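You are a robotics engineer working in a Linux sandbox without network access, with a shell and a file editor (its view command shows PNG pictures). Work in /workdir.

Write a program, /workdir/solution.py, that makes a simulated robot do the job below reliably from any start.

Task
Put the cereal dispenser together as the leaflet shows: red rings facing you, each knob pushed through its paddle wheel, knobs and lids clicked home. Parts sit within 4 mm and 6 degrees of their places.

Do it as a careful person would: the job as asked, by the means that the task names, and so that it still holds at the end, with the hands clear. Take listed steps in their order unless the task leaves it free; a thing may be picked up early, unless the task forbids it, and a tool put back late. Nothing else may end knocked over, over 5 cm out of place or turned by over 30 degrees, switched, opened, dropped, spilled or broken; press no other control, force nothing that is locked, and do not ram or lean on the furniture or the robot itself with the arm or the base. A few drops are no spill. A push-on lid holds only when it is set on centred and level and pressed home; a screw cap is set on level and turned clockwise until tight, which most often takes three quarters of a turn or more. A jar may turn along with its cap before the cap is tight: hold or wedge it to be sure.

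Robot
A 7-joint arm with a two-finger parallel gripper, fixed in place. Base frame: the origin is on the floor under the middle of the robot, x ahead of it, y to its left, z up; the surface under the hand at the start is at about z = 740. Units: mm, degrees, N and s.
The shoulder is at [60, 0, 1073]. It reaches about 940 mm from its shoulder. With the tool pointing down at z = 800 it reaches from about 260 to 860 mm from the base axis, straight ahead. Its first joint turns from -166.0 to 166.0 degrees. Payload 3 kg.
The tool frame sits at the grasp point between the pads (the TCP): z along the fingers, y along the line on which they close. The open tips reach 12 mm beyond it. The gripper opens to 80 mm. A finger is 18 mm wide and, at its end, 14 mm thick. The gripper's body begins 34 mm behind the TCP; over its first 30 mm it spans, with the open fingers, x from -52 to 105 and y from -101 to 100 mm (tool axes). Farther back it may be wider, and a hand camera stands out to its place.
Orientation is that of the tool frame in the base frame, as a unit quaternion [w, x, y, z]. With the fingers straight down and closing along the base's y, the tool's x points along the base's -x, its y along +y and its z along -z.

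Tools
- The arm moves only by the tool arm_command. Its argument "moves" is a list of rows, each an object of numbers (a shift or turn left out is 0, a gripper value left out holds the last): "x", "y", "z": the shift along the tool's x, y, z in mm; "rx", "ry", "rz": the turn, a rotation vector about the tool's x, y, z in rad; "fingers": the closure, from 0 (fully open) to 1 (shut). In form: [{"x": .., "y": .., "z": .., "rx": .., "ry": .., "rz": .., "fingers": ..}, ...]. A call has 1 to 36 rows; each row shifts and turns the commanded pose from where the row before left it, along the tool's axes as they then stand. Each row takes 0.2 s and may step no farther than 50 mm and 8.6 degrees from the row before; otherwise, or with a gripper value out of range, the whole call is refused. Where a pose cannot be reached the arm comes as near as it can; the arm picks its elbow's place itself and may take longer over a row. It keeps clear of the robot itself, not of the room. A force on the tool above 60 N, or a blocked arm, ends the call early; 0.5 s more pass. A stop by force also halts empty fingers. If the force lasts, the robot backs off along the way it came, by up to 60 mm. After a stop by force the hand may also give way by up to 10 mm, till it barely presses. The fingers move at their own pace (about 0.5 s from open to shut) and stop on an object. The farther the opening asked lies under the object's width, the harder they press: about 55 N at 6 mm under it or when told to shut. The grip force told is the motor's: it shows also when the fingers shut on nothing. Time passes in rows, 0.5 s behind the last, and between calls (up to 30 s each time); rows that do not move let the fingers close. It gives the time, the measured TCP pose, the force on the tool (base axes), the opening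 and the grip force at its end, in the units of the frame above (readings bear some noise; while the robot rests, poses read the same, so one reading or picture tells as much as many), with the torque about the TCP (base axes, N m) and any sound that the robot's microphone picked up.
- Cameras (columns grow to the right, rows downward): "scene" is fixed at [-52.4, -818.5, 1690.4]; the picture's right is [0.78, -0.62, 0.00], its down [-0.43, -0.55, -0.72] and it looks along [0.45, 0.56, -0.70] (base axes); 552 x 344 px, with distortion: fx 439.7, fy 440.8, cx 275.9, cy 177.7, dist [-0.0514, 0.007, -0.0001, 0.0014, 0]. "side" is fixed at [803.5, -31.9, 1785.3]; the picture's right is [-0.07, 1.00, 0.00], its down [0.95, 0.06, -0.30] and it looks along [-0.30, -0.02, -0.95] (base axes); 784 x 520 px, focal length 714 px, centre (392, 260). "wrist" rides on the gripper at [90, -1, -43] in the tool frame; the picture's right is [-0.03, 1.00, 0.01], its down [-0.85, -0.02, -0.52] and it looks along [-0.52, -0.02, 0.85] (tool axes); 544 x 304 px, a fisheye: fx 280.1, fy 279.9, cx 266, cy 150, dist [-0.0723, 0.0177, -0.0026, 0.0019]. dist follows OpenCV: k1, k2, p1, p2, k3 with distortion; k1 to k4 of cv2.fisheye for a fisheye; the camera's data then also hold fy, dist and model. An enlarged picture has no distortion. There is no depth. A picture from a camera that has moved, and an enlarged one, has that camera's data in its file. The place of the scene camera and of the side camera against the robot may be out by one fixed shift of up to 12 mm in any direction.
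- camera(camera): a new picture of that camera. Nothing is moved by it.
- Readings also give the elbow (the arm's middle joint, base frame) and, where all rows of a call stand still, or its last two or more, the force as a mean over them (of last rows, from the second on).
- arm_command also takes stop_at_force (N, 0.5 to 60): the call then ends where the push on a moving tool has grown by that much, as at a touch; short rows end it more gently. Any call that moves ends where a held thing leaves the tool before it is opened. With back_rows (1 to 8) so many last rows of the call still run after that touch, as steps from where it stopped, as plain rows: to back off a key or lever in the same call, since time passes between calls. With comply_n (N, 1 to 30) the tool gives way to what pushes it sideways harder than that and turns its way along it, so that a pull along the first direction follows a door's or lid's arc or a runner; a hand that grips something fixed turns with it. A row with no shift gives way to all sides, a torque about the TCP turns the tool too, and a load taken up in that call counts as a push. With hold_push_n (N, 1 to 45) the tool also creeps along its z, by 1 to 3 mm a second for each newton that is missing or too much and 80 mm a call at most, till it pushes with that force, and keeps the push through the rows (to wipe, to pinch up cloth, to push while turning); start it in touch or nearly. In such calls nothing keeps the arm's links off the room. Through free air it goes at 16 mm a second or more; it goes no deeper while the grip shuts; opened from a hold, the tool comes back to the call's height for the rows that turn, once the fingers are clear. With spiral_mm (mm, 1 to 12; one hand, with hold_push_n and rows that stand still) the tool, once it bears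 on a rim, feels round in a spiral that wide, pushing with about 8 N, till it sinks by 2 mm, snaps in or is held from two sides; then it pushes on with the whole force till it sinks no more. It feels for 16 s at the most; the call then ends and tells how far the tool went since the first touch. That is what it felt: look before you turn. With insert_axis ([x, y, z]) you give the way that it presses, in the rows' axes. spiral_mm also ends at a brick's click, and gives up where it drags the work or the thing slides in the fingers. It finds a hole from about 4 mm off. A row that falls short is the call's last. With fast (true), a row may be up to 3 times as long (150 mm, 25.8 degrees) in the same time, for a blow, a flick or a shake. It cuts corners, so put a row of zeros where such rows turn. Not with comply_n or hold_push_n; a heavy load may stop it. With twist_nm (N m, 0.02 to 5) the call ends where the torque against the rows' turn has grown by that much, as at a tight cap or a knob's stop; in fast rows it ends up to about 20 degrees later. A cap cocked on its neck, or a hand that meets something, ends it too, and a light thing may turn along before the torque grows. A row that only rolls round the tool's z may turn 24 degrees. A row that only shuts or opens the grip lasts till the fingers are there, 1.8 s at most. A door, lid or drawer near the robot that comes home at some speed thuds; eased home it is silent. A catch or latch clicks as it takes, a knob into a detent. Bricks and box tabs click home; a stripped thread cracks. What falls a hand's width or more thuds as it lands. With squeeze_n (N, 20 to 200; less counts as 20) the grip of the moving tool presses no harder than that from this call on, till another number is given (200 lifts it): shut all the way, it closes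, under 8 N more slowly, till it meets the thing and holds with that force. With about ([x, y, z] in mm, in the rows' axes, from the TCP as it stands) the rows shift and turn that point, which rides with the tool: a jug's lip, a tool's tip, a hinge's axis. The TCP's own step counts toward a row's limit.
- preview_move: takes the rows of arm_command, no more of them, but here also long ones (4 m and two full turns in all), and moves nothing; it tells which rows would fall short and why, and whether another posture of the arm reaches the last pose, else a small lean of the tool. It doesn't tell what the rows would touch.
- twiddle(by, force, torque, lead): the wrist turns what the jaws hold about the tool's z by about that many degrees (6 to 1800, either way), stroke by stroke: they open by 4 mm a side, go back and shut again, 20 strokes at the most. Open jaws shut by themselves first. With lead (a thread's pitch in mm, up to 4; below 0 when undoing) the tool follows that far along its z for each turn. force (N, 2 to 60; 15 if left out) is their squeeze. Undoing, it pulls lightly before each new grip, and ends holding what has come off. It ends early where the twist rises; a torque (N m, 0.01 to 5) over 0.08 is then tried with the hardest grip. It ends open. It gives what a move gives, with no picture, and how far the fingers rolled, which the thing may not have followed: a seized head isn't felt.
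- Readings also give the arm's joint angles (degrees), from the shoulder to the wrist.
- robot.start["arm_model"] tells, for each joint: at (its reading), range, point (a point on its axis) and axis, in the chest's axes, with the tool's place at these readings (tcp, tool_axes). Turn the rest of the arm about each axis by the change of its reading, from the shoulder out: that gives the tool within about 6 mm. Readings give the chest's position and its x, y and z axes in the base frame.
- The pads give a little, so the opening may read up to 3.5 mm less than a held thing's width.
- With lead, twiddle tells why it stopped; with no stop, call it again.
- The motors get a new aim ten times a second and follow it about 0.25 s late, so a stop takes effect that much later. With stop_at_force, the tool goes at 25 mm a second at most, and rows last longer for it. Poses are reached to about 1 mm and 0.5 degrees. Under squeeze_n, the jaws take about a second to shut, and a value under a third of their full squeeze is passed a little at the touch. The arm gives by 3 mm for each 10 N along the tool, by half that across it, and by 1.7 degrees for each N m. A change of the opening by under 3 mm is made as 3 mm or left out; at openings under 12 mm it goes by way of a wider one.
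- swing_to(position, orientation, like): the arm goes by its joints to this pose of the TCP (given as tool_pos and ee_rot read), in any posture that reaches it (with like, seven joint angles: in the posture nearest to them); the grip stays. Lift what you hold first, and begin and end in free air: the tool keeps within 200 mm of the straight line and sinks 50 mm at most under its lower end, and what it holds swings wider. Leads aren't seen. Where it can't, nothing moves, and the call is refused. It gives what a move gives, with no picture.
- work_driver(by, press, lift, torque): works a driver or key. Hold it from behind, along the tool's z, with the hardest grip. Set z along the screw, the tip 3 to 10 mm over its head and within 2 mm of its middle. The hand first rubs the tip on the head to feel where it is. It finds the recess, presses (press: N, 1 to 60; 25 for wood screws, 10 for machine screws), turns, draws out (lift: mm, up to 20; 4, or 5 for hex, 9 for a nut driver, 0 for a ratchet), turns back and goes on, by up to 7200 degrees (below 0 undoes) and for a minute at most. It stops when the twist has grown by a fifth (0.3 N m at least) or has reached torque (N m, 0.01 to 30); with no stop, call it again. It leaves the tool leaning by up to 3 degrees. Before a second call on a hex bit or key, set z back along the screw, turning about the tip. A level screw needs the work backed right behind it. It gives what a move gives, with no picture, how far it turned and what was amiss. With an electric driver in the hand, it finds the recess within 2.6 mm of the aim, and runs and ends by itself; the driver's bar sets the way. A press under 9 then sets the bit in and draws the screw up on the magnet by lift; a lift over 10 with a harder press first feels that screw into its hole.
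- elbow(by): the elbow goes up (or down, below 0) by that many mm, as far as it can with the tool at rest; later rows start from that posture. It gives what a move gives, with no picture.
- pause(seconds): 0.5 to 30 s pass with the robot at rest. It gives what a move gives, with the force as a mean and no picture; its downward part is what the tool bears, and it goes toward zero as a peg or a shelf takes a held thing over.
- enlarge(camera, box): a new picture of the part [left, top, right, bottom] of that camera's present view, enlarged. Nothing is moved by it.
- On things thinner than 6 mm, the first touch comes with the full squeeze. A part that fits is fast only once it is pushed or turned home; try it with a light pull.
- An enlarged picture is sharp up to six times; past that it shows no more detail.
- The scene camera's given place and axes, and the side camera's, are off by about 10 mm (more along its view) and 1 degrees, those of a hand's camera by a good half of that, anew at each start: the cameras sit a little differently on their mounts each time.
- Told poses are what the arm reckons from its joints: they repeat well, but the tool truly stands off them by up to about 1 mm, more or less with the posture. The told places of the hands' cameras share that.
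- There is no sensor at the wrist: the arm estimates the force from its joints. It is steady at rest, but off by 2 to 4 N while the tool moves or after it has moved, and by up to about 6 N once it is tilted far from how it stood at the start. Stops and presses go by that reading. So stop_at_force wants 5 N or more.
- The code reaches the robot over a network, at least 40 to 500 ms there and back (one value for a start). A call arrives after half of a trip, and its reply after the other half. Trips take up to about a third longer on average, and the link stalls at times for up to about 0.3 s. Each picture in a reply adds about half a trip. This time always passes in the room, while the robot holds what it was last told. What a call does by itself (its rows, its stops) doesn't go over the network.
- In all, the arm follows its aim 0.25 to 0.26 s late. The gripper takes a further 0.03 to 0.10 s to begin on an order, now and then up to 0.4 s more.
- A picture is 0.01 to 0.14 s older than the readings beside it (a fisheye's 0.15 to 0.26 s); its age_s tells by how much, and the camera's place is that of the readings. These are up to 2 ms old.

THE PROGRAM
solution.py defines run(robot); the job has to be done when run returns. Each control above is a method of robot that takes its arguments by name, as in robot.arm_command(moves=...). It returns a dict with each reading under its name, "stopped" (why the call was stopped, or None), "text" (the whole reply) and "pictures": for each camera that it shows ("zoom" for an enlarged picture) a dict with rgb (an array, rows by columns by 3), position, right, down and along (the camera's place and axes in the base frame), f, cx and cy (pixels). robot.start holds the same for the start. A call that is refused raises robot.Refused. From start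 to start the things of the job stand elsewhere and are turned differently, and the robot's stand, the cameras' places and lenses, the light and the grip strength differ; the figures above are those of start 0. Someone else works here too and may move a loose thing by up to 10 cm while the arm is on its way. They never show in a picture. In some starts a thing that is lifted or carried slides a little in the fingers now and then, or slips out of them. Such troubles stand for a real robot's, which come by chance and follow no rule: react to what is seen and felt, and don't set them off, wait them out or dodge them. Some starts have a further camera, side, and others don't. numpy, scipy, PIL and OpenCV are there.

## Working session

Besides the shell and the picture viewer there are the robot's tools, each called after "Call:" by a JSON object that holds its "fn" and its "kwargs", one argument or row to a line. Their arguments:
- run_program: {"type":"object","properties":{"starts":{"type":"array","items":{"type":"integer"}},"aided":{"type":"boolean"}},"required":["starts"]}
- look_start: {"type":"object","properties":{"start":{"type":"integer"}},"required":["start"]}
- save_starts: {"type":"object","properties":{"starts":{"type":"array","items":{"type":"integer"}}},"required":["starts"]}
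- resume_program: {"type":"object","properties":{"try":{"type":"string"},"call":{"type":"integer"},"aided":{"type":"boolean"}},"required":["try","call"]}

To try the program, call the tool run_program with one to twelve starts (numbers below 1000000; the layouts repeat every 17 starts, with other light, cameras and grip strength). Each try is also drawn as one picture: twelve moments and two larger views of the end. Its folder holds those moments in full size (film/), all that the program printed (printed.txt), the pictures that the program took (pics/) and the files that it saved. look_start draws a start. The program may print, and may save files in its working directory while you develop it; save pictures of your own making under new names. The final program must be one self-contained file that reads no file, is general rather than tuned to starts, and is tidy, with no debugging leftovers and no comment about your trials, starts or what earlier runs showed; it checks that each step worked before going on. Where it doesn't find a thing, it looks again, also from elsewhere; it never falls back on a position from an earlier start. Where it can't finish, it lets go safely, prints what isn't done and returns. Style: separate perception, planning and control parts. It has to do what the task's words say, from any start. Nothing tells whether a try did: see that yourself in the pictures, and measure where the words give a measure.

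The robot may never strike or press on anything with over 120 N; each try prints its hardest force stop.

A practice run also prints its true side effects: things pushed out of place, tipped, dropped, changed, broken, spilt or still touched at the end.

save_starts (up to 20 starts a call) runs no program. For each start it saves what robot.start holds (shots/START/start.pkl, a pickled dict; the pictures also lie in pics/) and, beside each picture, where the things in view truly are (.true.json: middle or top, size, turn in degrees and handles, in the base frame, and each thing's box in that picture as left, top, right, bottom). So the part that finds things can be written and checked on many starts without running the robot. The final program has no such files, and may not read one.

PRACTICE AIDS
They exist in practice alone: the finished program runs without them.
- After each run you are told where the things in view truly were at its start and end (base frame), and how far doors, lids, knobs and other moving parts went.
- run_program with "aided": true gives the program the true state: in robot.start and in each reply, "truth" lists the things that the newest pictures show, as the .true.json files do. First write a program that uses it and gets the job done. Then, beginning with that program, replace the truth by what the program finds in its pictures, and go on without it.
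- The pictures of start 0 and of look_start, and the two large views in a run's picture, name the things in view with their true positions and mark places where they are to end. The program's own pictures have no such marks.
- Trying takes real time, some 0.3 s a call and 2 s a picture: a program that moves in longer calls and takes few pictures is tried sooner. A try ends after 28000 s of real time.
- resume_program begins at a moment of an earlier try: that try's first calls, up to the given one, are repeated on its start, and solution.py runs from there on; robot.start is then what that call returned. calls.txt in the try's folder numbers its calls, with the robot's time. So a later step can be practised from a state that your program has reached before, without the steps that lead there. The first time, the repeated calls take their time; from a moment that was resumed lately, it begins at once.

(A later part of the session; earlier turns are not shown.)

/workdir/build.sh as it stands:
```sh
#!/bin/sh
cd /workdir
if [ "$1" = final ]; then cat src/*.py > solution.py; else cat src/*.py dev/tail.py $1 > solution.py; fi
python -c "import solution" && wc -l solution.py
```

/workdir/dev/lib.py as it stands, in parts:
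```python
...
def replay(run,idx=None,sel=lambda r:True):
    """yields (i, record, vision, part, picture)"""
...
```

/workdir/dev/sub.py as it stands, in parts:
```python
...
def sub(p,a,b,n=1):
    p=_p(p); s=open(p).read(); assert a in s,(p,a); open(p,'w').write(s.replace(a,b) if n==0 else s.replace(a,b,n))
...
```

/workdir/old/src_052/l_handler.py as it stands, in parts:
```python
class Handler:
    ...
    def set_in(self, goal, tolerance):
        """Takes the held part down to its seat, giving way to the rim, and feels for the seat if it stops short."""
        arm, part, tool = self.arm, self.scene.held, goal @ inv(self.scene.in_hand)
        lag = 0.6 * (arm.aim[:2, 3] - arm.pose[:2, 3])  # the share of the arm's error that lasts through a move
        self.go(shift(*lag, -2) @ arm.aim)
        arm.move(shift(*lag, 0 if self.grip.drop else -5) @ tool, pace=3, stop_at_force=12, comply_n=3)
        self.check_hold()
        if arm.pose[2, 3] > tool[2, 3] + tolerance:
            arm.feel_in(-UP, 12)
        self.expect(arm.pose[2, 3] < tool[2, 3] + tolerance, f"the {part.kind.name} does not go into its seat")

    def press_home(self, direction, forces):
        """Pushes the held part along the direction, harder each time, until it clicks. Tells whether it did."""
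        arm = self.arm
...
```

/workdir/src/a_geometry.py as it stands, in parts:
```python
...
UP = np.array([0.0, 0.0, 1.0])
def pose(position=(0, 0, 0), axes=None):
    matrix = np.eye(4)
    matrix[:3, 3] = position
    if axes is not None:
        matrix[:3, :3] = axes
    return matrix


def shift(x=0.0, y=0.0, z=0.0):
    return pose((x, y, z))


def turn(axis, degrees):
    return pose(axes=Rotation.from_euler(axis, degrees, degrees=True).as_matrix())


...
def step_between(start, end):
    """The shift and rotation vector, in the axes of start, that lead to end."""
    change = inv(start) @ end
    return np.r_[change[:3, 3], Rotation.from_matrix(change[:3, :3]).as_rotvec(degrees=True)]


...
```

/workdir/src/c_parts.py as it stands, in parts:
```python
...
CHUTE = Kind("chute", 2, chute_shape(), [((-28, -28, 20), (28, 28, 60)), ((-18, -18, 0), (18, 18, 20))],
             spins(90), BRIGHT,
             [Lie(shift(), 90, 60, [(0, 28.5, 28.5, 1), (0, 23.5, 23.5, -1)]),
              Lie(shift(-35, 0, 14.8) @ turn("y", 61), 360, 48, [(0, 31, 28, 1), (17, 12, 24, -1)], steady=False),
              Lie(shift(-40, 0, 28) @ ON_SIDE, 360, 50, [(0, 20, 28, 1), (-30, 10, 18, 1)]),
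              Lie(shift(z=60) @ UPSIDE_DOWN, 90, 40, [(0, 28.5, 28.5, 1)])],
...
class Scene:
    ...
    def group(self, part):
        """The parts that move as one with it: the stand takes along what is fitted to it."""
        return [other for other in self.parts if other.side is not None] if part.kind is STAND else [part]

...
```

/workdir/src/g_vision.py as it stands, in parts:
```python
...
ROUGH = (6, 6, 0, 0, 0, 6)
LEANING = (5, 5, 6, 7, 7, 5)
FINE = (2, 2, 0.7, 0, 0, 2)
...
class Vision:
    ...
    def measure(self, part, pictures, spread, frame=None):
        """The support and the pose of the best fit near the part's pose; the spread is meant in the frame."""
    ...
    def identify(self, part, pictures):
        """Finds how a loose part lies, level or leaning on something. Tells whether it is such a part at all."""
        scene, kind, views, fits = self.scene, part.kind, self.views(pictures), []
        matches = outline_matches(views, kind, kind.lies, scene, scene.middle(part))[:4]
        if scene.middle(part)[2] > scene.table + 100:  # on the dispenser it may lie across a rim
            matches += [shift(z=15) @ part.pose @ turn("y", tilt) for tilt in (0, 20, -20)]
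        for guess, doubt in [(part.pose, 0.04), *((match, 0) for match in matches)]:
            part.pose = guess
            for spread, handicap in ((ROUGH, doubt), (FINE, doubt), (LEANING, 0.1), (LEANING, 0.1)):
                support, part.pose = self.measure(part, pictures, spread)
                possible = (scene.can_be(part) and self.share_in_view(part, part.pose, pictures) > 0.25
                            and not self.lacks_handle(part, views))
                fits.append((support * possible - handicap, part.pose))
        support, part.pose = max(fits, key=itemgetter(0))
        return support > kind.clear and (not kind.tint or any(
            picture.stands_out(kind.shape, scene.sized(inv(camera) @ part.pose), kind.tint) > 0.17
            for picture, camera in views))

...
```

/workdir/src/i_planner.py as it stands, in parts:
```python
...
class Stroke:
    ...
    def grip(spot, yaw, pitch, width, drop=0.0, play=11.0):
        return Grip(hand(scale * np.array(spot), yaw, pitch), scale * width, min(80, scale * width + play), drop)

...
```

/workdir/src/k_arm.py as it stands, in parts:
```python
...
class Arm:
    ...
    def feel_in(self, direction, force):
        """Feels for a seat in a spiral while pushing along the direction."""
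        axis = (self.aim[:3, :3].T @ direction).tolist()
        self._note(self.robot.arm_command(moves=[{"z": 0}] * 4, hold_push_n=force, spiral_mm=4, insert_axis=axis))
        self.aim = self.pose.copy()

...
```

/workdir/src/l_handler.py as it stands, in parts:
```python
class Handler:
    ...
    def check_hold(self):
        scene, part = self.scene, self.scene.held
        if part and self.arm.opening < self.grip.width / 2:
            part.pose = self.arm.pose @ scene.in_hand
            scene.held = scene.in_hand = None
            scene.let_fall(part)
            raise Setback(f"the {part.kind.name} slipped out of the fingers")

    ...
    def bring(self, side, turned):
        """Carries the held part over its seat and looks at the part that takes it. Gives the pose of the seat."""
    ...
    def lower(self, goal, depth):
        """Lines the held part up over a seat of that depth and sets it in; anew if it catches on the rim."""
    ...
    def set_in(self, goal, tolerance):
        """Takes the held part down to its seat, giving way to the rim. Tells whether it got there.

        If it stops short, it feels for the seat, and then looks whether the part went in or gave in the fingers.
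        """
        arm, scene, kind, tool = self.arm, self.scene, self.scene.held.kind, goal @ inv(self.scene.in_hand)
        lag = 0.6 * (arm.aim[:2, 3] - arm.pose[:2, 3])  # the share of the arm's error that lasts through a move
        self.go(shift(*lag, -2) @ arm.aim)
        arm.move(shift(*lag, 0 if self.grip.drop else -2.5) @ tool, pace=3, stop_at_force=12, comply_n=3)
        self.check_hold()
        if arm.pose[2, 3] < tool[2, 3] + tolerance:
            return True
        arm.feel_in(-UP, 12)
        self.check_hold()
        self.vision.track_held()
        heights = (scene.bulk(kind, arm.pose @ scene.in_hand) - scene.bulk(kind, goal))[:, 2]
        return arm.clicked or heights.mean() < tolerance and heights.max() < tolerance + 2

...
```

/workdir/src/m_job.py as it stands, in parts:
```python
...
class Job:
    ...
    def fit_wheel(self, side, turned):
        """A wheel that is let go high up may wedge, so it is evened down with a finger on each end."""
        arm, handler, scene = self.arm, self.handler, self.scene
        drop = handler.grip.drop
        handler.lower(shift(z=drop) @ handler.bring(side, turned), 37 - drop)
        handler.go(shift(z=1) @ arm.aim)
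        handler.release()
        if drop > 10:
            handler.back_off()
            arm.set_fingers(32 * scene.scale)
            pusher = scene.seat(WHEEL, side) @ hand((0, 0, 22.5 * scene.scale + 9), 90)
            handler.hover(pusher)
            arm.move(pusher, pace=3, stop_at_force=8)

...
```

View /tmp/m.png

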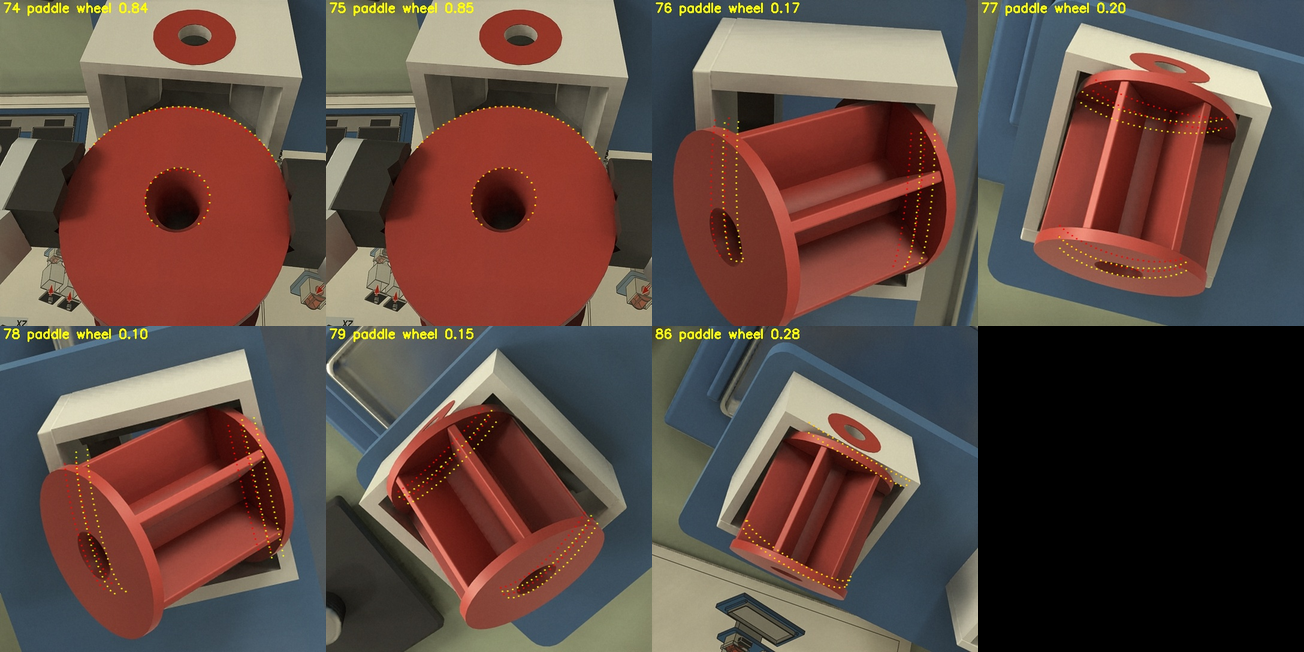

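```bash
cd /workdir && cat > /tmp/wf.py <<'EOF'
import glob,re
for f in sorted(glob.glob('runs/05[2-7]_*/log.txt')):
    L=open(f).read().split('\n'); cur=''; out=[]
    for i,l in enumerate(L):
        if l.startswith('=='): cur=l
        if 'paddle' in cur and 'set_in' in l and 'comp3' in l:
            m=re.search(r'\[([^\]]*)\] F \[([^\]]*)\] w ([\d.]+)(.*)',l)
            nxt=L[i+1]
            out.append(f"w{m.group(3)} F[{m.group(2)}]{' STOP' if 'stopped' in l else ''}{' FEEL' if 'set_in' in nxt else ''}")
    print(f[5:17], ' | '.join(out))
EOF
python3 /tmp/wf.py | cut -c1-170; grep -n "WHEEL" src/c_parts.py src/i_planner.py | cut -c1-170
```

```text
052_start121 w46.9 F[0.2, 0.3, -0.9] | w46.9 F[-0.1, -0.2, 9.3] FEEL
052_start124 w46.5 F[0.7, -1.1, 0.7] | w46.2 F[0.8, -2.6, 0.9]
052_start136 w43.9 F[0.9, 1.5, -1.5] | w43.9 F[1.3, 0.5, -0.1]
052_start137 w42.8 F[-0.1, -0.3, 0.8] | w40.9 F[0.0, -0.5, 1.1]
052_start138 w47.0 F[0.8, 0.2, 0.5] | w47.0 F[-1.4, 1.5, 1.2]
052_start139 w45.9 F[0.7, 1.3, -0.8] | w44.0 F[0.5, 0.2, 0.2]
052_start140 w44.7 F[0.1, -2.3, 2.3] | w44.7 F[1.9, -1.9, 2.8]
052_start141 w45.8 F[1.5, -1.6, 0.2] | w45.8 F[1.0, -1.5, 0.5]
052_start142 w41.2 F[-1.3, 0.2, 2.7] | w43.0 F[-1.2, 0.3, 1.8]
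052_start143 w48.3 F[-2.0, -0.6, 0.6] | w48.3 F[-2.2, -0.5, 1.9]
053_start143 
054_start121 w46.9 F[-2.2, 1.1, 0.0] STOP FEEL
055_start144 w48.8 F[0.7, -1.2, -1.9] | w48.8 F[-1.0, -1.9, -0.9]
055_start145 w42.7 F[1.3, 0.1, 0.2] | w41.0 F[1.2, 0.1, 0.3]
055_start146 w47.4 F[-1.1, -0.7, 1.1] | w47.4 F[-1.1, 0.0, 0.8]
055_start147 w46.0 F[-0.5, -0.8, 0.9] | w44.2 F[0.9, -0.4, -0.4]
055_start148 w44.2 F[-0.4, -1.3, -0.7] | w44.2 F[0.0, -0.5, 1.0]
055_start149 w45.9 F[0.6, 0.8, 1.4] | w46.2 F[0.2, 0.5, 1.3]
055_start150 w43.5 F[-0.4, -0.3, -0.2] | w43.4 F[1.2, -2.1, -2.9]
055_start151 w42.5 F[0.1, 2.1, -2.2] | w42.5 F[0.1, 1.4, -0.5]
055_start152 w49.2 F[-2.1, -1.3, 0.2] | w47.3 F[-1.5, -1.8, -0.4]
055_start153 w43.9 F[1.4, -0.8, 1.1] | w43.9 F[1.4, -0.4, -0.1]
056_start154 w42.8 F[-0.4, 0.6, 1.1] | w40.9 F[-0.3, 0.2, 6.6] FEEL | w40.9 F[-0.7, 1.0, 0.9]
056_start155 w47.1 F[0.3, -0.5, 0.4] | w47.1 F[1.3, -0.8, -0.4]
056_start156 w46.1 F[-0.7, 1.1, 2.2] | w44.1 F[-0.2, 0.5, 2.7]
056_start157 w44.5 F[-0.2, -1.0, 0.1] | w44.5 F[-1.0, -0.2, -1.1]
056_start158 w46.2 F[-2.2, 1.1, -1.3] | w46.2 F[0.2, -0.2, 0.1]
056_start159 w40.8 F[0.1, 0.7, 3.2] | w42.3 F[0.5, -1.0, 1.8]
056_start160 w48.6 F[0.5, -0.8, 1.4] | w48.6 F[1.0, 0.2, 1.1]
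056_start161 
056_start162 w42.5 F[-0.2, 0.5, 0.0] | w40.8 F[-0.8, 0.1, -0.1]
056_start163 w47.3 F[-0.5, -0.3, 1.1] | w45.4 F[0.3, 0.2, 0.2]
057_start155 w47.1 F[-3.0, -2.1, 7.5]
057_start161 w48.6 F[0.3, -0.6, 1.3] | w49.0 F[0.1, -0.5, 2.3]
057_start164 w46.0 F[0.7, -0.7, 0.1] | w44.0 F[-1.0, 0.4, 0.9]
057_start165 w44.5 F[-0.9, 0.9, 0.0] | w44.1 F[-0.9, -0.6, 0.3]
057_start166 w46.4 F[-0.5, 1.5, -0.5] | w46.4 F[1.2, -0.1, 2.2]
057_start167 w43.7 F[-0.4, 0.7, -0.6] | w43.7 F[0.5, 0.3, -0.1]
057_start168 w42.3 F[1.5, 0.6, -2.7] STOP FEEL | w42.6 F[0.4, 0.4, -0.5]
057_start169 w49.4 F[-1.1, -0.5, 2.4] | w47.8 F[-0.8, 0.7, 1.9]
057_start170 w43.8 F[-0.1, -0.1, 1.2] | w43.8 F[0.5, -0.2, 1.4]
057_start171 w42.9 F[1.2, 0.9, -0.2] | w41.0 F[0.5, -0.1, -0.1]
src/c_parts.py:108:WHEEL = Kind("paddle wheel", 2, wheel_shape(), [((-23, -22, -15), (23, 22, 15)), ((-23, -15, -22), (23, 15, 22))],
src/c_parts.py:127:KINDS = (STAND, TRAY, CHUTE, WHEEL, KNOB, HOPPER, LID)  # in the leaflet's order
src/c_parts.py:227:            if stands_on_table and part.side is None and part.kind is not WHEEL:
src/i_planner.py:40:    elif kind is WHEEL:  # by its two ends, or by the rim of one
```

```bash
cd /workdir && cat src/c_parts.py
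```

```text
# ======================================================================================================
# The parts, at the kit's nominal size. In each part's frame z is up and x points to the dispenser's back.
# ======================================================================================================

ALONG_X = turn("y", 90)
RING = shift(-28, 0, 47) @ turn("y", -90)
BRIGHT, DARK, PALE, RED, BLUE = (0.33, 0.33, 0.33), (-0.33, -0.33, -0.33), (0, -2.2, 3), (1, -1, 0), (-1, 0, 1)


def stand_shape():
    shape = Shape().loft(pillow(77.5, 125, 0, 16, 5.5)).loft(slab(50, 96, 103, 115, 8.3), shift(18.6))
    shape.loft(slab(10, 44.5, 16, 103, 2.5), shift(56.5), creases=False)
    for side in (-1, 1):
        shape.loft(pillow(55, 4, 14, 25, 2), shift(-10.5, side * 105.5))
        shape.mark(oblong(18.45, 18.45, 115), shift(2.55, side * 56))
    return shape


def tray_shape():
    """Its walls mirror the table, so only the rim counts."""
    shape = Shape().loft(slab(55, 100, 0, 17.5, 4.5)).without_edges()
    return shape.mark(oblong(54.6, 99.6, 17.5, 4)).mark(oblong(52.8, 97.8, 17.5, 2))


def chute_shape():
    shape = Shape().loft(squares((28, 20), (28, 60))).mark(oblong(23.9, 23.9, 60))
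    return shape.loft(squares((16, 0), (18, 2), (18, 20)), creases=False)


def wheel_shape():
    """Its paddles stand at any angle, so only the end discs count."""
    shape = Shape().loft(circles((21, -20), (21, 20)), ALONG_X).without_edges()
    for end in (ALONG_X, inv(ALONG_X)):
        shape.loft(circles((22.45, 20), (22.45, 23)), end).mark(circle(6.4, 23), end)
    return shape


def knob_shape():
    shaft = circles((6, 10.7), (6, 19.1), (3.95, 19.1), (3.95, 65.9), (1.9, 69.5))
    return Shape().loft(pillow(10.75, 20.75, -7.8, 7.8, 3.75)).loft(shaft, ALONG_X)


def hopper_shape():
    profile = squares((32.2, 0), (32.2, 7.5), (26.5, 7.5), (26.5, 38.5), (42.8, 58), (42.8, 135.4))
    return Shape().loft(profile, creases=False)


def lid_shape():
    plate = [oblong(half, half, z, 2) for half, z in ((44, 8), (44, 11.8), (41.9, 14))]
    shape = Shape().loft(plate, creases=False).loft(squares((37, 0), (39.5, 2.5), (39.5, 8)), creases=False)
    return shape.loft(circles((11.2, 14), (11.2, 32), (10.6, 33.4), (9.2, 34)), creases=False)


def finger_shape():
    """The pad and the tip of the finger on the tool's +y side, with the gripping face at y = 0."""
    return Shape().loft(slab(8, 5, -5.8, 9.5), shift(-0.2, 4.9))


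def finger_places(opening):
    return [turn("z", yaw) @ shift(y=opening / 2) for yaw in (0, 180)]


@dataclass(eq=False)
class Lie:
    """A way in which a part rests, and how it then looks from above."""
    place: np.ndarray  # the part's pose in a level frame on the table
    symmetry: int  # it looks the same after this turn about the vertical
    plan_height: float = 0  # the height over the table at which it shows its plan; a clear part shows none
    plan: list = ()  # rectangles: middle along x, half sizes, and 1, or -1 for the opposite tint
    steady: bool = True  # whether it can be put on the bare table that way


@dataclass(eq=False)
class Kind:
    name: str
    count: int
    shape: Shape
    boxes: list  # lowest and highest corner of each box that the part fills
    spins: list  # the turns after which its shape is the same
    tint: tuple  # weights of red, green and blue in which it stands out from the table; None for a mirror
    lies: list  # first the one in which it is laid out, then those into which it may fall
    clear: float = 0.45  # the least support of a fit that is believed
    host: "Kind" = None  # what it is fitted to
    seat: tuple = (0, 0, 0)  # its origin in the host's frame, on the left side

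    def __post_init__(self):
        self.bulk = np.concatenate([lattice(low, high, 20) for low, high in self.boxes])


def spins(about_z=360, about_x=360):
    return [turn("x", roll) @ turn("z", yaw) for roll in range(0, 360, about_x) for yaw in range(0, 360, about_z)]


ON_SIDE, UPSIDE_DOWN = turn("y", 90), turn("y", 180)
STAND = Kind("stand", 1, stand_shape(),
             [((-78, -125, 0), (78, 125, 16)), ((46, -45, 16), (67, 45, 103)), ((-32, -96, 103), (69, 96, 115)),
              ((-66, -110, 16), (45, -101, 25)), ((-66, 101, 16), (45, 110, 25))],
             spins(), BLUE, [Lie(shift(), 360, 9, [(0, 77, 124, 1)])], clear=0.25)
TRAY = Kind("crumb tray", 1, tray_shape(), [((-55, -100, 0), (55, 100, 18))],
            spins(180), None, [Lie(shift(), 180, 16, [(0, 54, 99, 1)])], clear=0.25, host=STAND, seat=(-10, 0, 16))
CHUTE = Kind("chute", 2, chute_shape(), [((-28, -28, 20), (28, 28, 60)), ((-18, -18, 0), (18, 18, 20))],
             spins(90), BRIGHT,
             [Lie(shift(), 90, 60, [(0, 28.5, 28.5, 1), (0, 23.5, 23.5, -1)]),
              Lie(shift(-35, 0, 14.8) @ turn("y", 61), 360, 48, [(0, 31, 28, 1), (17, 12, 24, -1)], steady=False),
              Lie(shift(-40, 0, 28) @ ON_SIDE, 360, 50, [(0, 20, 28, 1), (-30, 10, 18, 1)]),
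              Lie(shift(z=60) @ UPSIDE_DOWN, 90, 40, [(0, 28.5, 28.5, 1)])],
             host=STAND, seat=(2.55, 56, 95))
WHEEL = Kind("paddle wheel", 2, wheel_shape(), [((-23, -22, -15), (23, 22, 15)), ((-23, -15, -22), (23, 15, 22))],
             spins(180, 30), RED,
             [Lie(shift(z=30), 180, 33, [(0, 24, 23, 1)], steady=False),
              Lie(shift(z=22.45), 180, 25, [(0, 24, 23, 1)], steady=False),
              Lie(shift(z=23) @ ON_SIDE, 90, 38, [(0, 22, 22, 1)])],
             host=CHUTE, seat=(0, 0, 47))
KNOB = Kind("wing knob", 2, knob_shape(), [((-11, -21, -8), (11, 21, 8)), ((11, -5, -5), (70, 5, 5))],
            spins(about_x=180), DARK, [Lie(shift(z=7.8), 360, 8, [(0, 11.5, 21.5, 1), (41, 29, 4, -1)])],
            host=CHUTE, seat=(-47.1, 0, 47))
HOPPER = Kind("hopper", 2, hopper_shape(), [((-43, -43, 45), (43, 43, 135)), ((-32, -32, 0), (32, 32, 45))],
              spins(90), PALE,
              [Lie(shift(), 90), Lie(shift(-96, 0, 42.8) @ ON_SIDE, 360), Lie(shift(z=135.4) @ UPSIDE_DOWN, 90)],
              clear=0.35, host=CHUTE, seat=(0, 0, 52.5))
LID = Kind("lid", 2, lid_shape(), [((-44, -44, 0), (44, 44, 14)), ((-11, -11, 14), (11, 11, 34))],
           spins(90), DARK,
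           [Lie(shift(), 90, 10, [(0, 44, 44, 1)]),
            Lie(shift(z=33.9) @ turn("y", 211.7), 360, 28, [(-5, 38.5, 44, 1)], steady=False),
            Lie(shift(z=34) @ UPSIDE_DOWN, 90, 25, [(0, 44, 44, 1)], steady=False)],
           host=HOPPER, seat=(0, 0, 127.4))
KINDS = (STAND, TRAY, CHUTE, WHEEL, KNOB, HOPPER, LID)  # in the leaflet's order

FINGER = finger_shape()
FINGER_BULK = Shape().loft([oblong(half_x, half_y, z) + (0, y, 0) for half_x, half_y, y, z in
                            ((12, 12, 16, -40), (11, 11, 16, -22), (10, 8.5, 8, -6), (10, 8, 7.5, 11))])


@dataclass(eq=False)
class Part:
    kind: Kind
    pose: np.ndarray
    side: int = None  # once it belongs to the dispenser: 1 on the left, -1 on the right, 0 in the middle


class Scene:
    """What is known of the work: the table's height, the kit's size and where its parts are."""

    def __init__(self):
        self.table = 740.0
        self.scale = 1.0
        self.parts = []
        self.wall = shift(y=2000)  # a frame on the table's left end, with y pointing into the wall there
        self.spread = np.zeros((1, 3))  # the lines that bound the robot and the kit as it was laid out
        self.spots = []  # level frames on the bare table where parts have lain
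        self.held = None
        self.in_hand = None  # the held part's pose in the tool's frame

    def sized(self, matrix):
        return matrix @ np.diag([self.scale] * 3 + [1])

    def bulk(self, kind, place):
        return carry(self.sized(place), kind.bulk)

    def of_kind(self, kind, sides=(None, -1, 0, 1)):
        return [part for part in self.parts if part.kind is kind and part.side in sides]

    def middle(self, part):
        return self.bulk(part.kind, part.pose).mean(0)

    def top(self, part):
        return self.bulk(part.kind, part.pose)[:, 2].max()

    def lie_of(self, part):
        """The lie that the part is nearest to, and the level frame of that lie."""
        frames = [(lie, part.pose @ spin @ inv(pose(self.scale * lie.place[:3, 3], lie.place[:3, :3])))
                  for lie, spin in product(part.kind.lies, part.kind.spins)]
        return min(frames, key=lambda entry: round(lean(entry[1])))

    def laid(self, lie, spot, yaw):
        """The pose of a part that lies at the spot, on the table or on the stand's foot."""
        low = np.array([[*spot[:2], self.table + 8]])
        on_foot = any(self.distance_to(stand, low)[0] == 0 for stand in self.of_kind(STAND))
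        floor = upright((*spot[:2], self.table + 17 * self.scale * on_foot), yaw)
        return floor @ pose(self.scale * lie.place[:3, 3], lie.place[:3, :3])

    def let_fall(self, part):
        """Lowers the part onto what is under it."""
        points = self.bulk(part.kind, part.pose)
        falls = np.linspace(0, points[:, 2].min() - self.table, 100)
        fall = next((fall for fall in falls if self.distance(points - fall * UP, part).min() == 0), falls[-1])
        part.pose = shift(z=-fall) @ part.pose

    def may_hold(self, kind, points):
        """Where a missing part of that kind can be: near the kit, and not in a loose part or in its like."""
        flat = np.reshape(points, (-1, 3))
        free = [self.distance_to(part, flat) > 8 for part in self.parts
                if part.side is None or part.kind is kind and kind.count > 1]
        return np.all([self.overhang(flat) < 150, self.wall_gap(flat) > 0, *free], axis=0).reshape(points.shape[:-1])

    def can_be(self, part):
        """Whether a loose part's pose is possible: not sunk into the table, nor into the stand unless it goes there."""
        middle = self.middle(part)
        core = middle + 0.8 * (self.bulk(part.kind, part.pose) - middle)
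        return (carry(self.sized(part.pose), part.kind.shape.triangles)[..., 2].min() > self.table - 6
                and (part.kind.host is STAND or self.distance_to(self.of_kind(STAND)[0], core).min() > 0))

    def missing(self):
        return [kind for kind in KINDS if len(self.of_kind(kind)) < kind.count]

    def host(self, kind, side):
        return self.of_kind(kind.host, (0, side))[0]

    def seat(self, kind, side):
        return self.host(kind, side).pose @ pose(self.scale * np.multiply(kind.seat, (1, side, 1)))

    def group(self, part):
        """The parts that move as one with it: the stand takes along what is fitted to it."""
        return [other for other in self.parts if other.side is not None] if part.kind is STAND else [part]

    def move(self, part, place):
        change = place @ inv(part.pose)
        for member in self.group(part):
            member.pose = change @ member.pose

    def wall_gap(self, points):
        return -carry(inv(self.wall), points)[..., 1]

    def note_layout(self):
        for part in self.parts:
            stands_on_table = lean(part.pose) < 1 and part.pose[2, 3] < self.table + 11
            if stands_on_table and part.side is None and part.kind is not WHEEL:
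                for spot in (part.pose @ shift(y=y) for y in ((0, -55, 55) if part.kind is TRAY else (0,))):
                    if self.off_spots(spot) > 30:
                        self.spots.append(spot)
        self.bound([circle(150, 0), *(spot[None, :3, 3] for spot in self.spots),
                    *(self.bulk(part.kind, part.pose) for part in self.parts)])

    def off_spots(self, place):
        return min((norm(spot[:2, 3] - place[:2, 3]) for spot in self.spots), default=np.inf)

    def bound(self, clouds):
        self.spread = ConvexHull(np.concatenate(clouds)[:, :2]).equations

    def overhang(self, points):
        """How far the points reach out beyond the kit, to where the leaflet and other things stand."""
        return (points[:, :2] @ self.spread[:, :2].T + self.spread[:, 2]).max(1)

    def in_the_way(self, part, camera):
        """The shapes that may hide the part from the camera, each with its pose in the camera's frame."""
        eye, middle = camera[:3, 3], self.middle(part)
        line = np.linspace(eye, middle, 12)
        reach = self.scale * np.ptp(part.kind.bulk, axis=0).max()
        return [(other.kind.shape, self.sized(inv(camera) @ other.pose)) for other in self.parts
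                if other is not part and self.distance_to(other, line).min() < reach]

    def distance_to(self, part, points):
        local = carry(inv(part.pose), points)
        boxes = self.scale * np.array(part.kind.boxes)
        return np.min([norm(local - np.clip(local, low, high), axis=1) for low, high in boxes], axis=0)

    def room_for(self, part, place):
        """How far the part, at that pose, would be from the others and from the wall."""
        points = self.bulk(part.kind, place)
        return min(self.distance(points, part).min(), self.wall_gap(points).min())

    def distance(self, points, but=None):
        """Each point's distance from the nearest part."""
        distances = [self.distance_to(part, points) for part in self.parts if part is not but]
        return np.min([np.full(len(points), np.inf), *distances], axis=0)
```

```bash
cd /workdir && cat dev/lib.py | head -60; cat dev/resume.py | head -50; cat dev/sub.py
```

```text
import glob,pickle,time,sys
for f in sorted(glob.glob('/workdir/src/*.py')): exec(compile(open(f).read(),f,'exec'))
np.set_printoptions(precision=2,suppress=True,linewidth=200)
NAMES={'dispenser stand':STAND,'crumb tray':TRAY,'chute':CHUTE,'paddle wheel':WHEEL,'wing knob':KNOB,'clear hopper':HOPPER,'square lid':LID}
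def load(n): return pickle.load(open(glob.glob(f'/workdir/runs/00[89]_start{n}/log.pkl')[0],'rb'))
def true_scene(truth):
    sc=Scene(); st=[t for t in truth if t['name']=='dispenser stand'][0]
    sc.table=st['foot_top_z'][0]; sc.scale=st['size'][0]/250
    for t in truth:
        k=NAMES.get(t['name'])
        if not k: continue
        P=upright([*t['centre'][:2],sc.table+k.lies[0].place[2,3]*sc.scale],t['yaw']+90)
        if k is KNOB: P=P@shift(-29.5*sc.scale)
        sc.parts.append(Part(k,P))
    return sc
def overlay(im,sight,values,col=(0,255,255),k=1):
    p,_=sight.visible(sight.place(values),1.5)
    for u in sight.picture.project(carry(sight.place(values),p)):
        cv2.circle(im,tuple(np.rint(((u+.5)*k-.5)*16).astype(int)),8,col,-1,cv2.LINE_AA,4)
    return im
BYNAME={k.name:k for k in KINDS}
def replay(run,idx=None,sel=lambda r:True):
    """yields (i, record, vision, part, picture)"""
    d=pickle.load(open(f'/workdir/runs/{run}/fits.pkl','rb')); whole=Picture(d['whole'])
    for i,r in enumerate(d['pics']):
        if (idx is not None and i not in idx) or not sel(r): continue
        data=dict(r['data'],rgb=cv2.imdecode(r['png'],1)); p=Picture(data,None if data.get('model')=='fisheye' else whole); p.tool=r['tool']; p.fingers=r['fingers']
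        for pl in p.fingers: p.cover(FINGER_BULK,inv(r['mount'])@pl)
        v=Vision.__new__(Vision); v.mount=r['mount']; v.whole=whole; v.scene=sc=Scene(); sc.scale=r['scale']; sc.table=r['table']
        part=Part(BYNAME[r['kind']],r['pose'],0 if r['kind']=='stand' else None); sc.parts=[Part(BYNAME[n],P,s) for n,P,s in r['others']]+[part]
        yield i,r,v,part,p
def draw(v,part,p,poses):
    cam=p.tool@v.mount; im=p.rgb[...,::-1].copy()
    for P,col in zip(poses,((0,255,255),(0,0,255),(255,255,0))):
        pl=v.scene.sized(inv(cam)@P); pts,_=Sight(p,part.kind.shape,None,v.scene.in_the_way(part,cam)).visible(pl,8*norm(pl[:3,3])/p.focal)
        for u in p.project(carry(pl,pts)): cv2.circle(im,tuple(np.rint(u*16).astype(int).tolist()),12,col,-1,cv2.LINE_AA,4)
    return im
def planner_for(sc,mount,n=0):
    v=Vision.__new__(Vision); v.mount=mount; v.scene=sc; st=pickle.load(open(f'/workdir/shots/{n}/start.pkl','rb')); v.whole=Picture(st['pictures']['wrist'])
    return Planner(st,sc,v)
def why(pl,T,g,part):
    sc=pl.scene; q=pl.kinematics.posture(T)
    if q is None: return 'noIK'
    if pl.above(T,HOVER)[0] is None: return 'noIKhover'
    m,r=pl.kinematics.forearm(q)
    sets=dict(body=(carry(T,pl.body[pl.body[:,0]>-35]),0),block=(carry(T,pl.body[pl.body[:,0]<-35]),0),cam=(carry(T,pl.camera+pl.vision.mount[:3,3]),0),arm=(m,r),fing=(np.concatenate([carry(T@p,FINGER_BULK.triangles[:,0]) for p in finger_places(g.opening)]),0))
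    o=[f'{n}-{p.kind.name[-5:]}' for n,(P,r) in sets.items() for p in sc.parts if p is not part and (sc.distance_to(p,P)-r).min()<2]
    o+=[n+'-table' for n in('body','block','cam') if sets[n][0][:,2].min()<sc.table+2]
    return '+'.join(o) or 'ok'
import json
def wholes(run,idx,v):
    out=[]; st=pickle.load(open(f'/workdir/runs/{run}/fits.pkl','rb')); r=st['pics'][0]
    told_mount=inv(r['tool'])@Picture(dict(r['data'],rgb=np.zeros((9,9,3)))).told
    for i in idx:
        f=f'/workdir/runs/{run}/pics/{i:03d}_wrist'; d=json.load(open(f+'.json')); d['rgb']=cv2.imread(f+'.png')[...,::-1]
        p=Picture(d); p.tool=p.told@inv(told_mount)
        for pl in finger_places(14): p.cover(FINGER_BULK,inv(v.mount)@pl)
        out.append(p)
    return out
# resume.py RUN OVERLAY_INDEX -> /tmp/x.py preloading the scene known at that picture (for resume_program)
exec(open('/workdir/dev/lib.py').read())
run,idx=sys.argv[1],int(sys.argv[2]); d=pickle.load(open(f'/workdir/runs/{run}/fits.pkl','rb'))['pics']
parts=lambda r:[(n,P.tolist(),s) for n,P,s in r['others']]+[(r['kind'],r['found'].tolist(),0 if r['kind']=='stand' else None)]
first=next(r for r in d if len(r['others'])==11); r=d[idx]
w=[l.split() for l in open(f'/workdir/runs/{run}/log.txt') if l.startswith('wall')][0]
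st=pickle.load(open('/workdir/shots/0/start.pkl','rb'))
open('/tmp/x.py','w').write(f'''
_ji=Job.__init__
def _j(self,robot):
    robot.start=dict(robot.start,pictures=robot.camera(camera="wrist")["pictures"]); robot.start.setdefault("arm_model",{st["arm_model"]!r})
    _ji(self,robot); sc=self.scene; K={{k.name:k for k in KINDS}}
    sc.scale={r["scale"]}; sc.table={r["table"]}; self.vision.mount=np.array({r["mount"].tolist()}); sc.wall=turn("z",{w[1]})@shift(y={w[3]})
    sc.parts=[Part(K[n],np.array(P),s) for n,P,s in {parts(first)}]; sc.note_layout()
    sc.parts=[Part(K[n],np.array(P),s) for n,P,s in {parts(r)}]; self.stand=sc.of_kind(STAND)[0]
Job.__init__=_j
''')
import os
def _p(p): return p if os.path.exists(p) else f'/workdir/src/{p}.py'
def sub(p,a,b,n=1):
    p=_p(p); s=open(p).read(); assert a in s,(p,a); open(p,'w').write(s.replace(a,b) if n==0 else s.replace(a,b,n))
def between(p,a,b,new):
    p=_p(p); s=open(p).read(); i=s.index(a); j=s.index(b,i+1); open(p,'w').write(s[:i]+new+s[j:])
```

```bash
cd /workdir && cat > /tmp/t1.py <<'EOF'
exec(open('/workdir/dev/lib.py').read())
def test(run,idx):
    R=list(replay(run,idx)); pics=[x[4] for x in R]; i,r,v,part,p=R[-1]; sc=v.scene
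    ch=min([q for q in sc.parts if q.kind is CHUTE],key=lambda q:norm(q.pose[:3,3]-r['found'][:3,3]))
    seat=ch.pose@shift(z=47*sc.scale)
    for z,t in [(15,0),(15,20),(15,-20),(27,-15),(25,-20),(22,-25),(20,-30),(18,-35),(20,30),(33,0)]:
        part.pose=shift(z=z)@seat@turn('y',t); o=[]
        for sp in (LEANING,)*3:
            s,part.pose=v.measure(part,pics,sp); o.append(round(s,2))
        a=step_between(seat,part.pose)
        part.pose=shift(z=z)@seat@turn('y',t); o2=[]
        for sp in (ROUGH,FINE,LEANING,LEANING):
            s,part.pose=v.measure(part,pics,sp); o2.append(round(s,2))
        print(z,t,o,a[:3],np.degrees(a[3:]).round(0),o2)
test('057_start155',[85,86])
EOF
python3 /tmp/t1.py; grep -n "id paddle wheel.*floor 1[0-9][0-9]" -B1 runs/05[24]_start121/log.txt | cut -c1-150 | head
```

```text
15 0 [np.float64(0.25), np.float64(0.36), np.float64(0.26)] [ 0.56 -0.8  15.75] [   56. -2002.   -49.] [np.float64(0.19), np.float64(0.19), np.float64(0.19), np.float64(0.19)]
15 20 [np.float64(0.16), np.float64(0.19), np.float64(0.2)] [-0.65  0.87  5.67] [ 242. 1094.  -59.] [np.float64(0.14), np.float64(0.14), np.float64(0.16), np.float64(0.16)]
15 -20 [np.float64(0.38), np.float64(0.78), np.float64(0.79)] [ 0.33  0.06 20.96] [ -195. -2331.   -57.] [np.float64(0.26), np.float64(0.28), np.float64(0.32), np.float64(0.33)]
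27 -15 [np.float64(0.32), np.float64(0.79), np.float64(0.79)] [ 0.31  0.07 20.99] [  325. -2328.   136.] [np.float64(0.22), np.float64(0.26), np.float64(0.3), np.float64(0.29)]
25 -20 [np.float64(0.36), np.float64(0.29), np.float64(0.78)] [ 0.31  0.09 20.99] [   11. -2331.    18.] [np.float64(0.15), np.float64(0.28), np.float64(0.32), np.float64(0.79)]
22 -25 [np.float64(0.36), np.float64(0.78), np.float64(0.78)] [ 0.31  0.08 20.99] [   20. -2331.    22.] [np.float64(0.25), np.float64(0.28), np.float64(0.79), np.float64(0.79)]
20 -30 [np.float64(0.79), np.float64(0.79), np.float64(0.79)] [ 0.32  0.06 20.98] [ -250. -2330.   -77.] [np.float64(0.31), np.float64(0.31), np.float64(0.79), np.float64(0.79)]
18 -35 [np.float64(0.78), np.float64(0.79), np.float64(0.79)] [ 0.32  0.06 20.97] [ -236. -2331.   -73.] [np.float64(0.32), np.float64(0.38), np.float64(0.79), np.float64(0.79)]
20 30 [np.float64(0.17), np.float64(0.18), np.float64(0.18)] [ 5.75 -3.96 18.12] [ -67. 2235.   18.] [np.float64(0.14), np.float64(0.14), np.float64(0.18), np.float64(0.18)]
33 0 [np.float64(0.21), np.float64(0.36), np.float64(0.79)] [ 0.32  0.08 20.98] [   18. -2331.    21.] [np.float64(0.15), np.float64(0.15), np.float64(0.25), np.float64(0.32)]
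runs/054_start121/log.txt-34-    o14 paddle wheel sup 0.66 [ 0. -0. -0. -0.  0. -0.] at [515.6 301.1 910.3] 7.3
runs/054_start121/log.txt:35:   id paddle wheel True lie 0 lean 36 floor 148
```

```bash
cd /workdir && cat > /tmp/e.py <<'EOF'
exec(open('/workdir/dev/sub.py').read())
sub('g_vision','[shift(z=15) @ part.pose @ turn("y", tilt) for tilt in (0, 20, -20)]','[shift(z=20) @ part.pose @ turn("y", tilt) for tilt in (0, 20, -20, 38, -38)]')
sub('l_handler','''        If it stops short, it feels for the seat, and then looks whether the part went in or gave in the fingers.
''','''        If it stops short, it feels for the seat. A look then tells whether the part went in or gave in the fingers.
''')
sub('l_handler','''        if arm.pose[2, 3] < tool[2, 3] + tolerance:
            return True
        arm.feel_in(-UP, 12)
        self.check_hold()
''','''        if arm.pose[2, 3] > tool[2, 3] + tolerance:
            arm.feel_in(-UP, 12)
            self.check_hold()
        elif not self.grip.drop:
            return True
''')
sub('m_job','''        """A wheel that is let go high up may wedge, so it is evened down with a finger on each end."""
        arm, handler, scene = self.arm, self.handler, self.scene
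        drop = handler.grip.drop
        handler.lower(shift(z=drop) @ handler.bring(side, turned), 37 - drop)
''','''        """A wheel that is let go high up may wedge, so it is evened down with a finger on each end."""
        arm, handler, scene = self.arm, self.handler, self.scene
        goal, drop = handler.bring(side, turned), handler.grip.drop
        aside = 0.025 * (goal @ handler.grip.tool - goal)[:2, 3]  # the free end, which could tip it, gets more play
        handler.lower(shift(*aside, drop) @ goal, 37 - drop)
''')
EOF
python3 /tmp/e.py; sed -n 1,110p src/i_planner.py
```

```text
SURVEY_HEIGHT = 410  # of the camera over the table; the hand then passes over everything on it
BACK = shift(z=-40)  # from a grip to where the fingers are clear of the part
HOVER = 45  # from that much higher still, the part is in the middle of the picture


@dataclass(eq=False)
class Grip:
    tool: np.ndarray  # the tool's pose in the part's frame
    width: float  # of the part between the pads
    opening: float  # of the fingers before and after
    drop: float  # how far over its seat the part is let go, where the fingers cannot follow it


@dataclass
class Stroke:
    """A push with the fingertips."""
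    tools: list  # the poses through which the tool goes
    opening: float
    outcome: np.ndarray  # about where the part will then lie
    drag: np.ndarray = None  # the way along which the tips then draw the part that they bear on


def grips(kind, scale, for_fitting):
    """The ways to hold a part. There are more of them for only moving it about the table or turning it over."""
    def grip(spot, yaw, pitch, width, drop=0.0, play=11.0):
        return Grip(hand(scale * np.array(spot), yaw, pitch), scale * width, min(80, scale * width + play), drop)

    others = []
    if kind is STAND:  # by the bridge between its holes
        fitting = [grip((6, 0, 108), yaw, 0, 75) for yaw in (0, 180)]
    elif kind is TRAY:  # by a side wall, short of the shelf, and so low that its weight does not pry the pads apart
        ways = [grip((x, y, (15.8 + abs(pitch) / 11) / scale), 0, pitch, 2.7, play=20)
                for (x, pitch), y in product(((-28, 10), (-38, 0), (-40, -8), (0, -30)), (-98.6, 98.6))]
        fitting, others = ways[:6], ways[6:]
    elif kind is CHUTE:  # across two walls
        fitting = [grip((0, 0, 49), 0, pitch, 56) for pitch in (0, 18, -18, 34, -36)]
        others = [grip((side * x, 0, z), 0, side * pitch, 56) for side in (-1, 1)
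                  for x, z, pitch in ((-12, 48, 30), (-12, 48, 60), (-12, 40, 90), (-16, 28, 118), (-16, 26, 152))]
        others.append(grip((0, 0, 25), 0, 180, 56))
    elif kind is WHEEL:  # by its two ends, or by the rim of one
        fitting = [grip((0, 0, 21), 90, 0, 46, drop=6)]
        fitting += [grip((x, 0, 1), 0, pitch, 45, drop=26 + abs(pitch) / 6)
                    for x, pitch in ((-19, 0), (-19, 18), (-19, 32), (19, -25))]
        others = [grip((-19, 0, 0), 0, pitch, 45) for pitch in (65, 90)]
    elif kind is KNOB:  # by the wing's ends, with the camera over the shaft
        height = 13.8 / scale - 7.8  # the tips must not graze the table as they shut
        fitting = [grip((2, 0, height), 180, 0, 41.5)]
        others = [grip((x, 0, height + abs(pitch) / 10), yaw, pitch, width) for (x, width), (yaw, pitch) in
                  product(((2, 41.5), (33, 7.9)), ((0, 0), (0, -15), (0, -30), (180, 0)))]
    elif kind is HOPPER:  # by a wall, toward the corner over which the hand leans; else by its neck or skirt
        fitting = [grip((np.clip(-0.45 * pitch, -14, 14), y, min(125, 117 + abs(pitch) / 3)), 0, pitch, 2.9, play=14)
                   for y, pitch in product((-41.4, 41.4), (0, 13, -13, 24, -24, 35, -35, 45, -45))]
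        others = [grip((-20 * side, 0, 15 + pitch / 10), 0, side * pitch, 53)
                  for side, pitch in product((-1, 1), (65, 90, 115))]
        others += [grip((x, 0, 4), 0, pitch, 64.4) for x, pitch in ((0, 180), (-20, 140), (20, -125))]
        others += [grip((-21, y, 130), 0, 43, 2.9, play=14) for y in (-41.4, 41.4)]
    else:  # a lid, by its handle
        fitting = [grip((0, 0, 27 + abs(pitch) / 12), yaw, pitch, 22.4)
                   for yaw, pitch in product((0, 45), (0, 18, -20, -32))]
    return fitting if for_fitting else [replace(way, drop=0) for way in fitting] + others


def awkwardness(tool, joints):
    """How far the hand is from hanging straight down with its camera toward the robot, and the arm from plain."""
    yaw = wrap(bearing(tool[:3, 1]) - 90 - bearing(tool[:3, 3]))
    return (180 - lean(tool)) / 15 + abs(yaw) / 90 + (abs(joints[2]) + abs(joints[4])) / 20


def strain(place):
    """How far a place on the table is from where the arm works with ease."""
    reach = norm(place[:2, 3])
    return abs(reach - 520) / 3 + 2 * max(420 - reach, 0)


def cheapest(rated):
    """Of some plans, each with its cost before it, the best one that can be done; or None."""
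    cost, plan = min(rated, key=itemgetter(0), default=(np.inf, None))
    return plan if cost < np.inf else None


class Planner:
    """Chooses grips, viewpoints and routes that the arm reaches and that keep clear of the work."""

    def __init__(self, reading, scene, vision):
        self.kinematics, self.scene, self.vision = Kinematics(reading), scene, vision
        self.tried = []  # tool poses that were used before, so that a second attempt differs from the first
        self.barred = []  # tool poses that the arm turned out not to reach
        self.body = np.concatenate([lattice(low, high, 16) for low, high in (
            ((-26, -102, -110), (26, 102, -34)), ((-52, -45, -110), (33, 45, -34)), ((-32, -75, -110), (32, 75, -34)))])
        self.camera = np.r_[lattice((-18, -24, -30), (20, 24, 14), 16), lattice((-55, -20, -90), (20, 20, -30), 25)]

    def arm_balls(self, joints):
        """The tool's pose, and the middles and radii of balls that cover the hand, its camera and the forearm."""
        tool = self.kinematics.forward(joints)[0]
        middles, radii = self.kinematics.forearm(joints)
        points = carry(tool, np.r_[self.body, self.camera + self.vision.mount[:3, 3]])
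        return tool, np.r_[points, middles], np.r_[np.zeros(len(points)), radii]

    def room(self, joints, opening, part, in_hand=None):
        """The least distance from the arm and its load to the work. The fingers are free to touch the part."""
        tool, middles, radii = self.arm_balls(joints)
        if in_hand is not None:
            load = self.scene.bulk(part.kind, tool @ in_hand)
            middles, radii = np.r_[middles, load], np.r_[radii, np.zeros(len(load))]
        fingers = [carry(tool @ place, FINGER_BULK.triangles[:, 0]) for place in finger_places(opening)]
        return min(self.scene.distance(np.concatenate(fingers), part).min(),
                   (np.minimum(self.scene.distance(middles, part), middles[:, 2] - self.scene.table) - radii).min())

    def wall_room(self, joints):
        _, middles, radii = self.arm_balls(joints)
```

```bash
cd /workdir && ./build.sh && awk 'length>120' src/*.py; python3 -c "import solution"
```

```text
2050 solution.py
```

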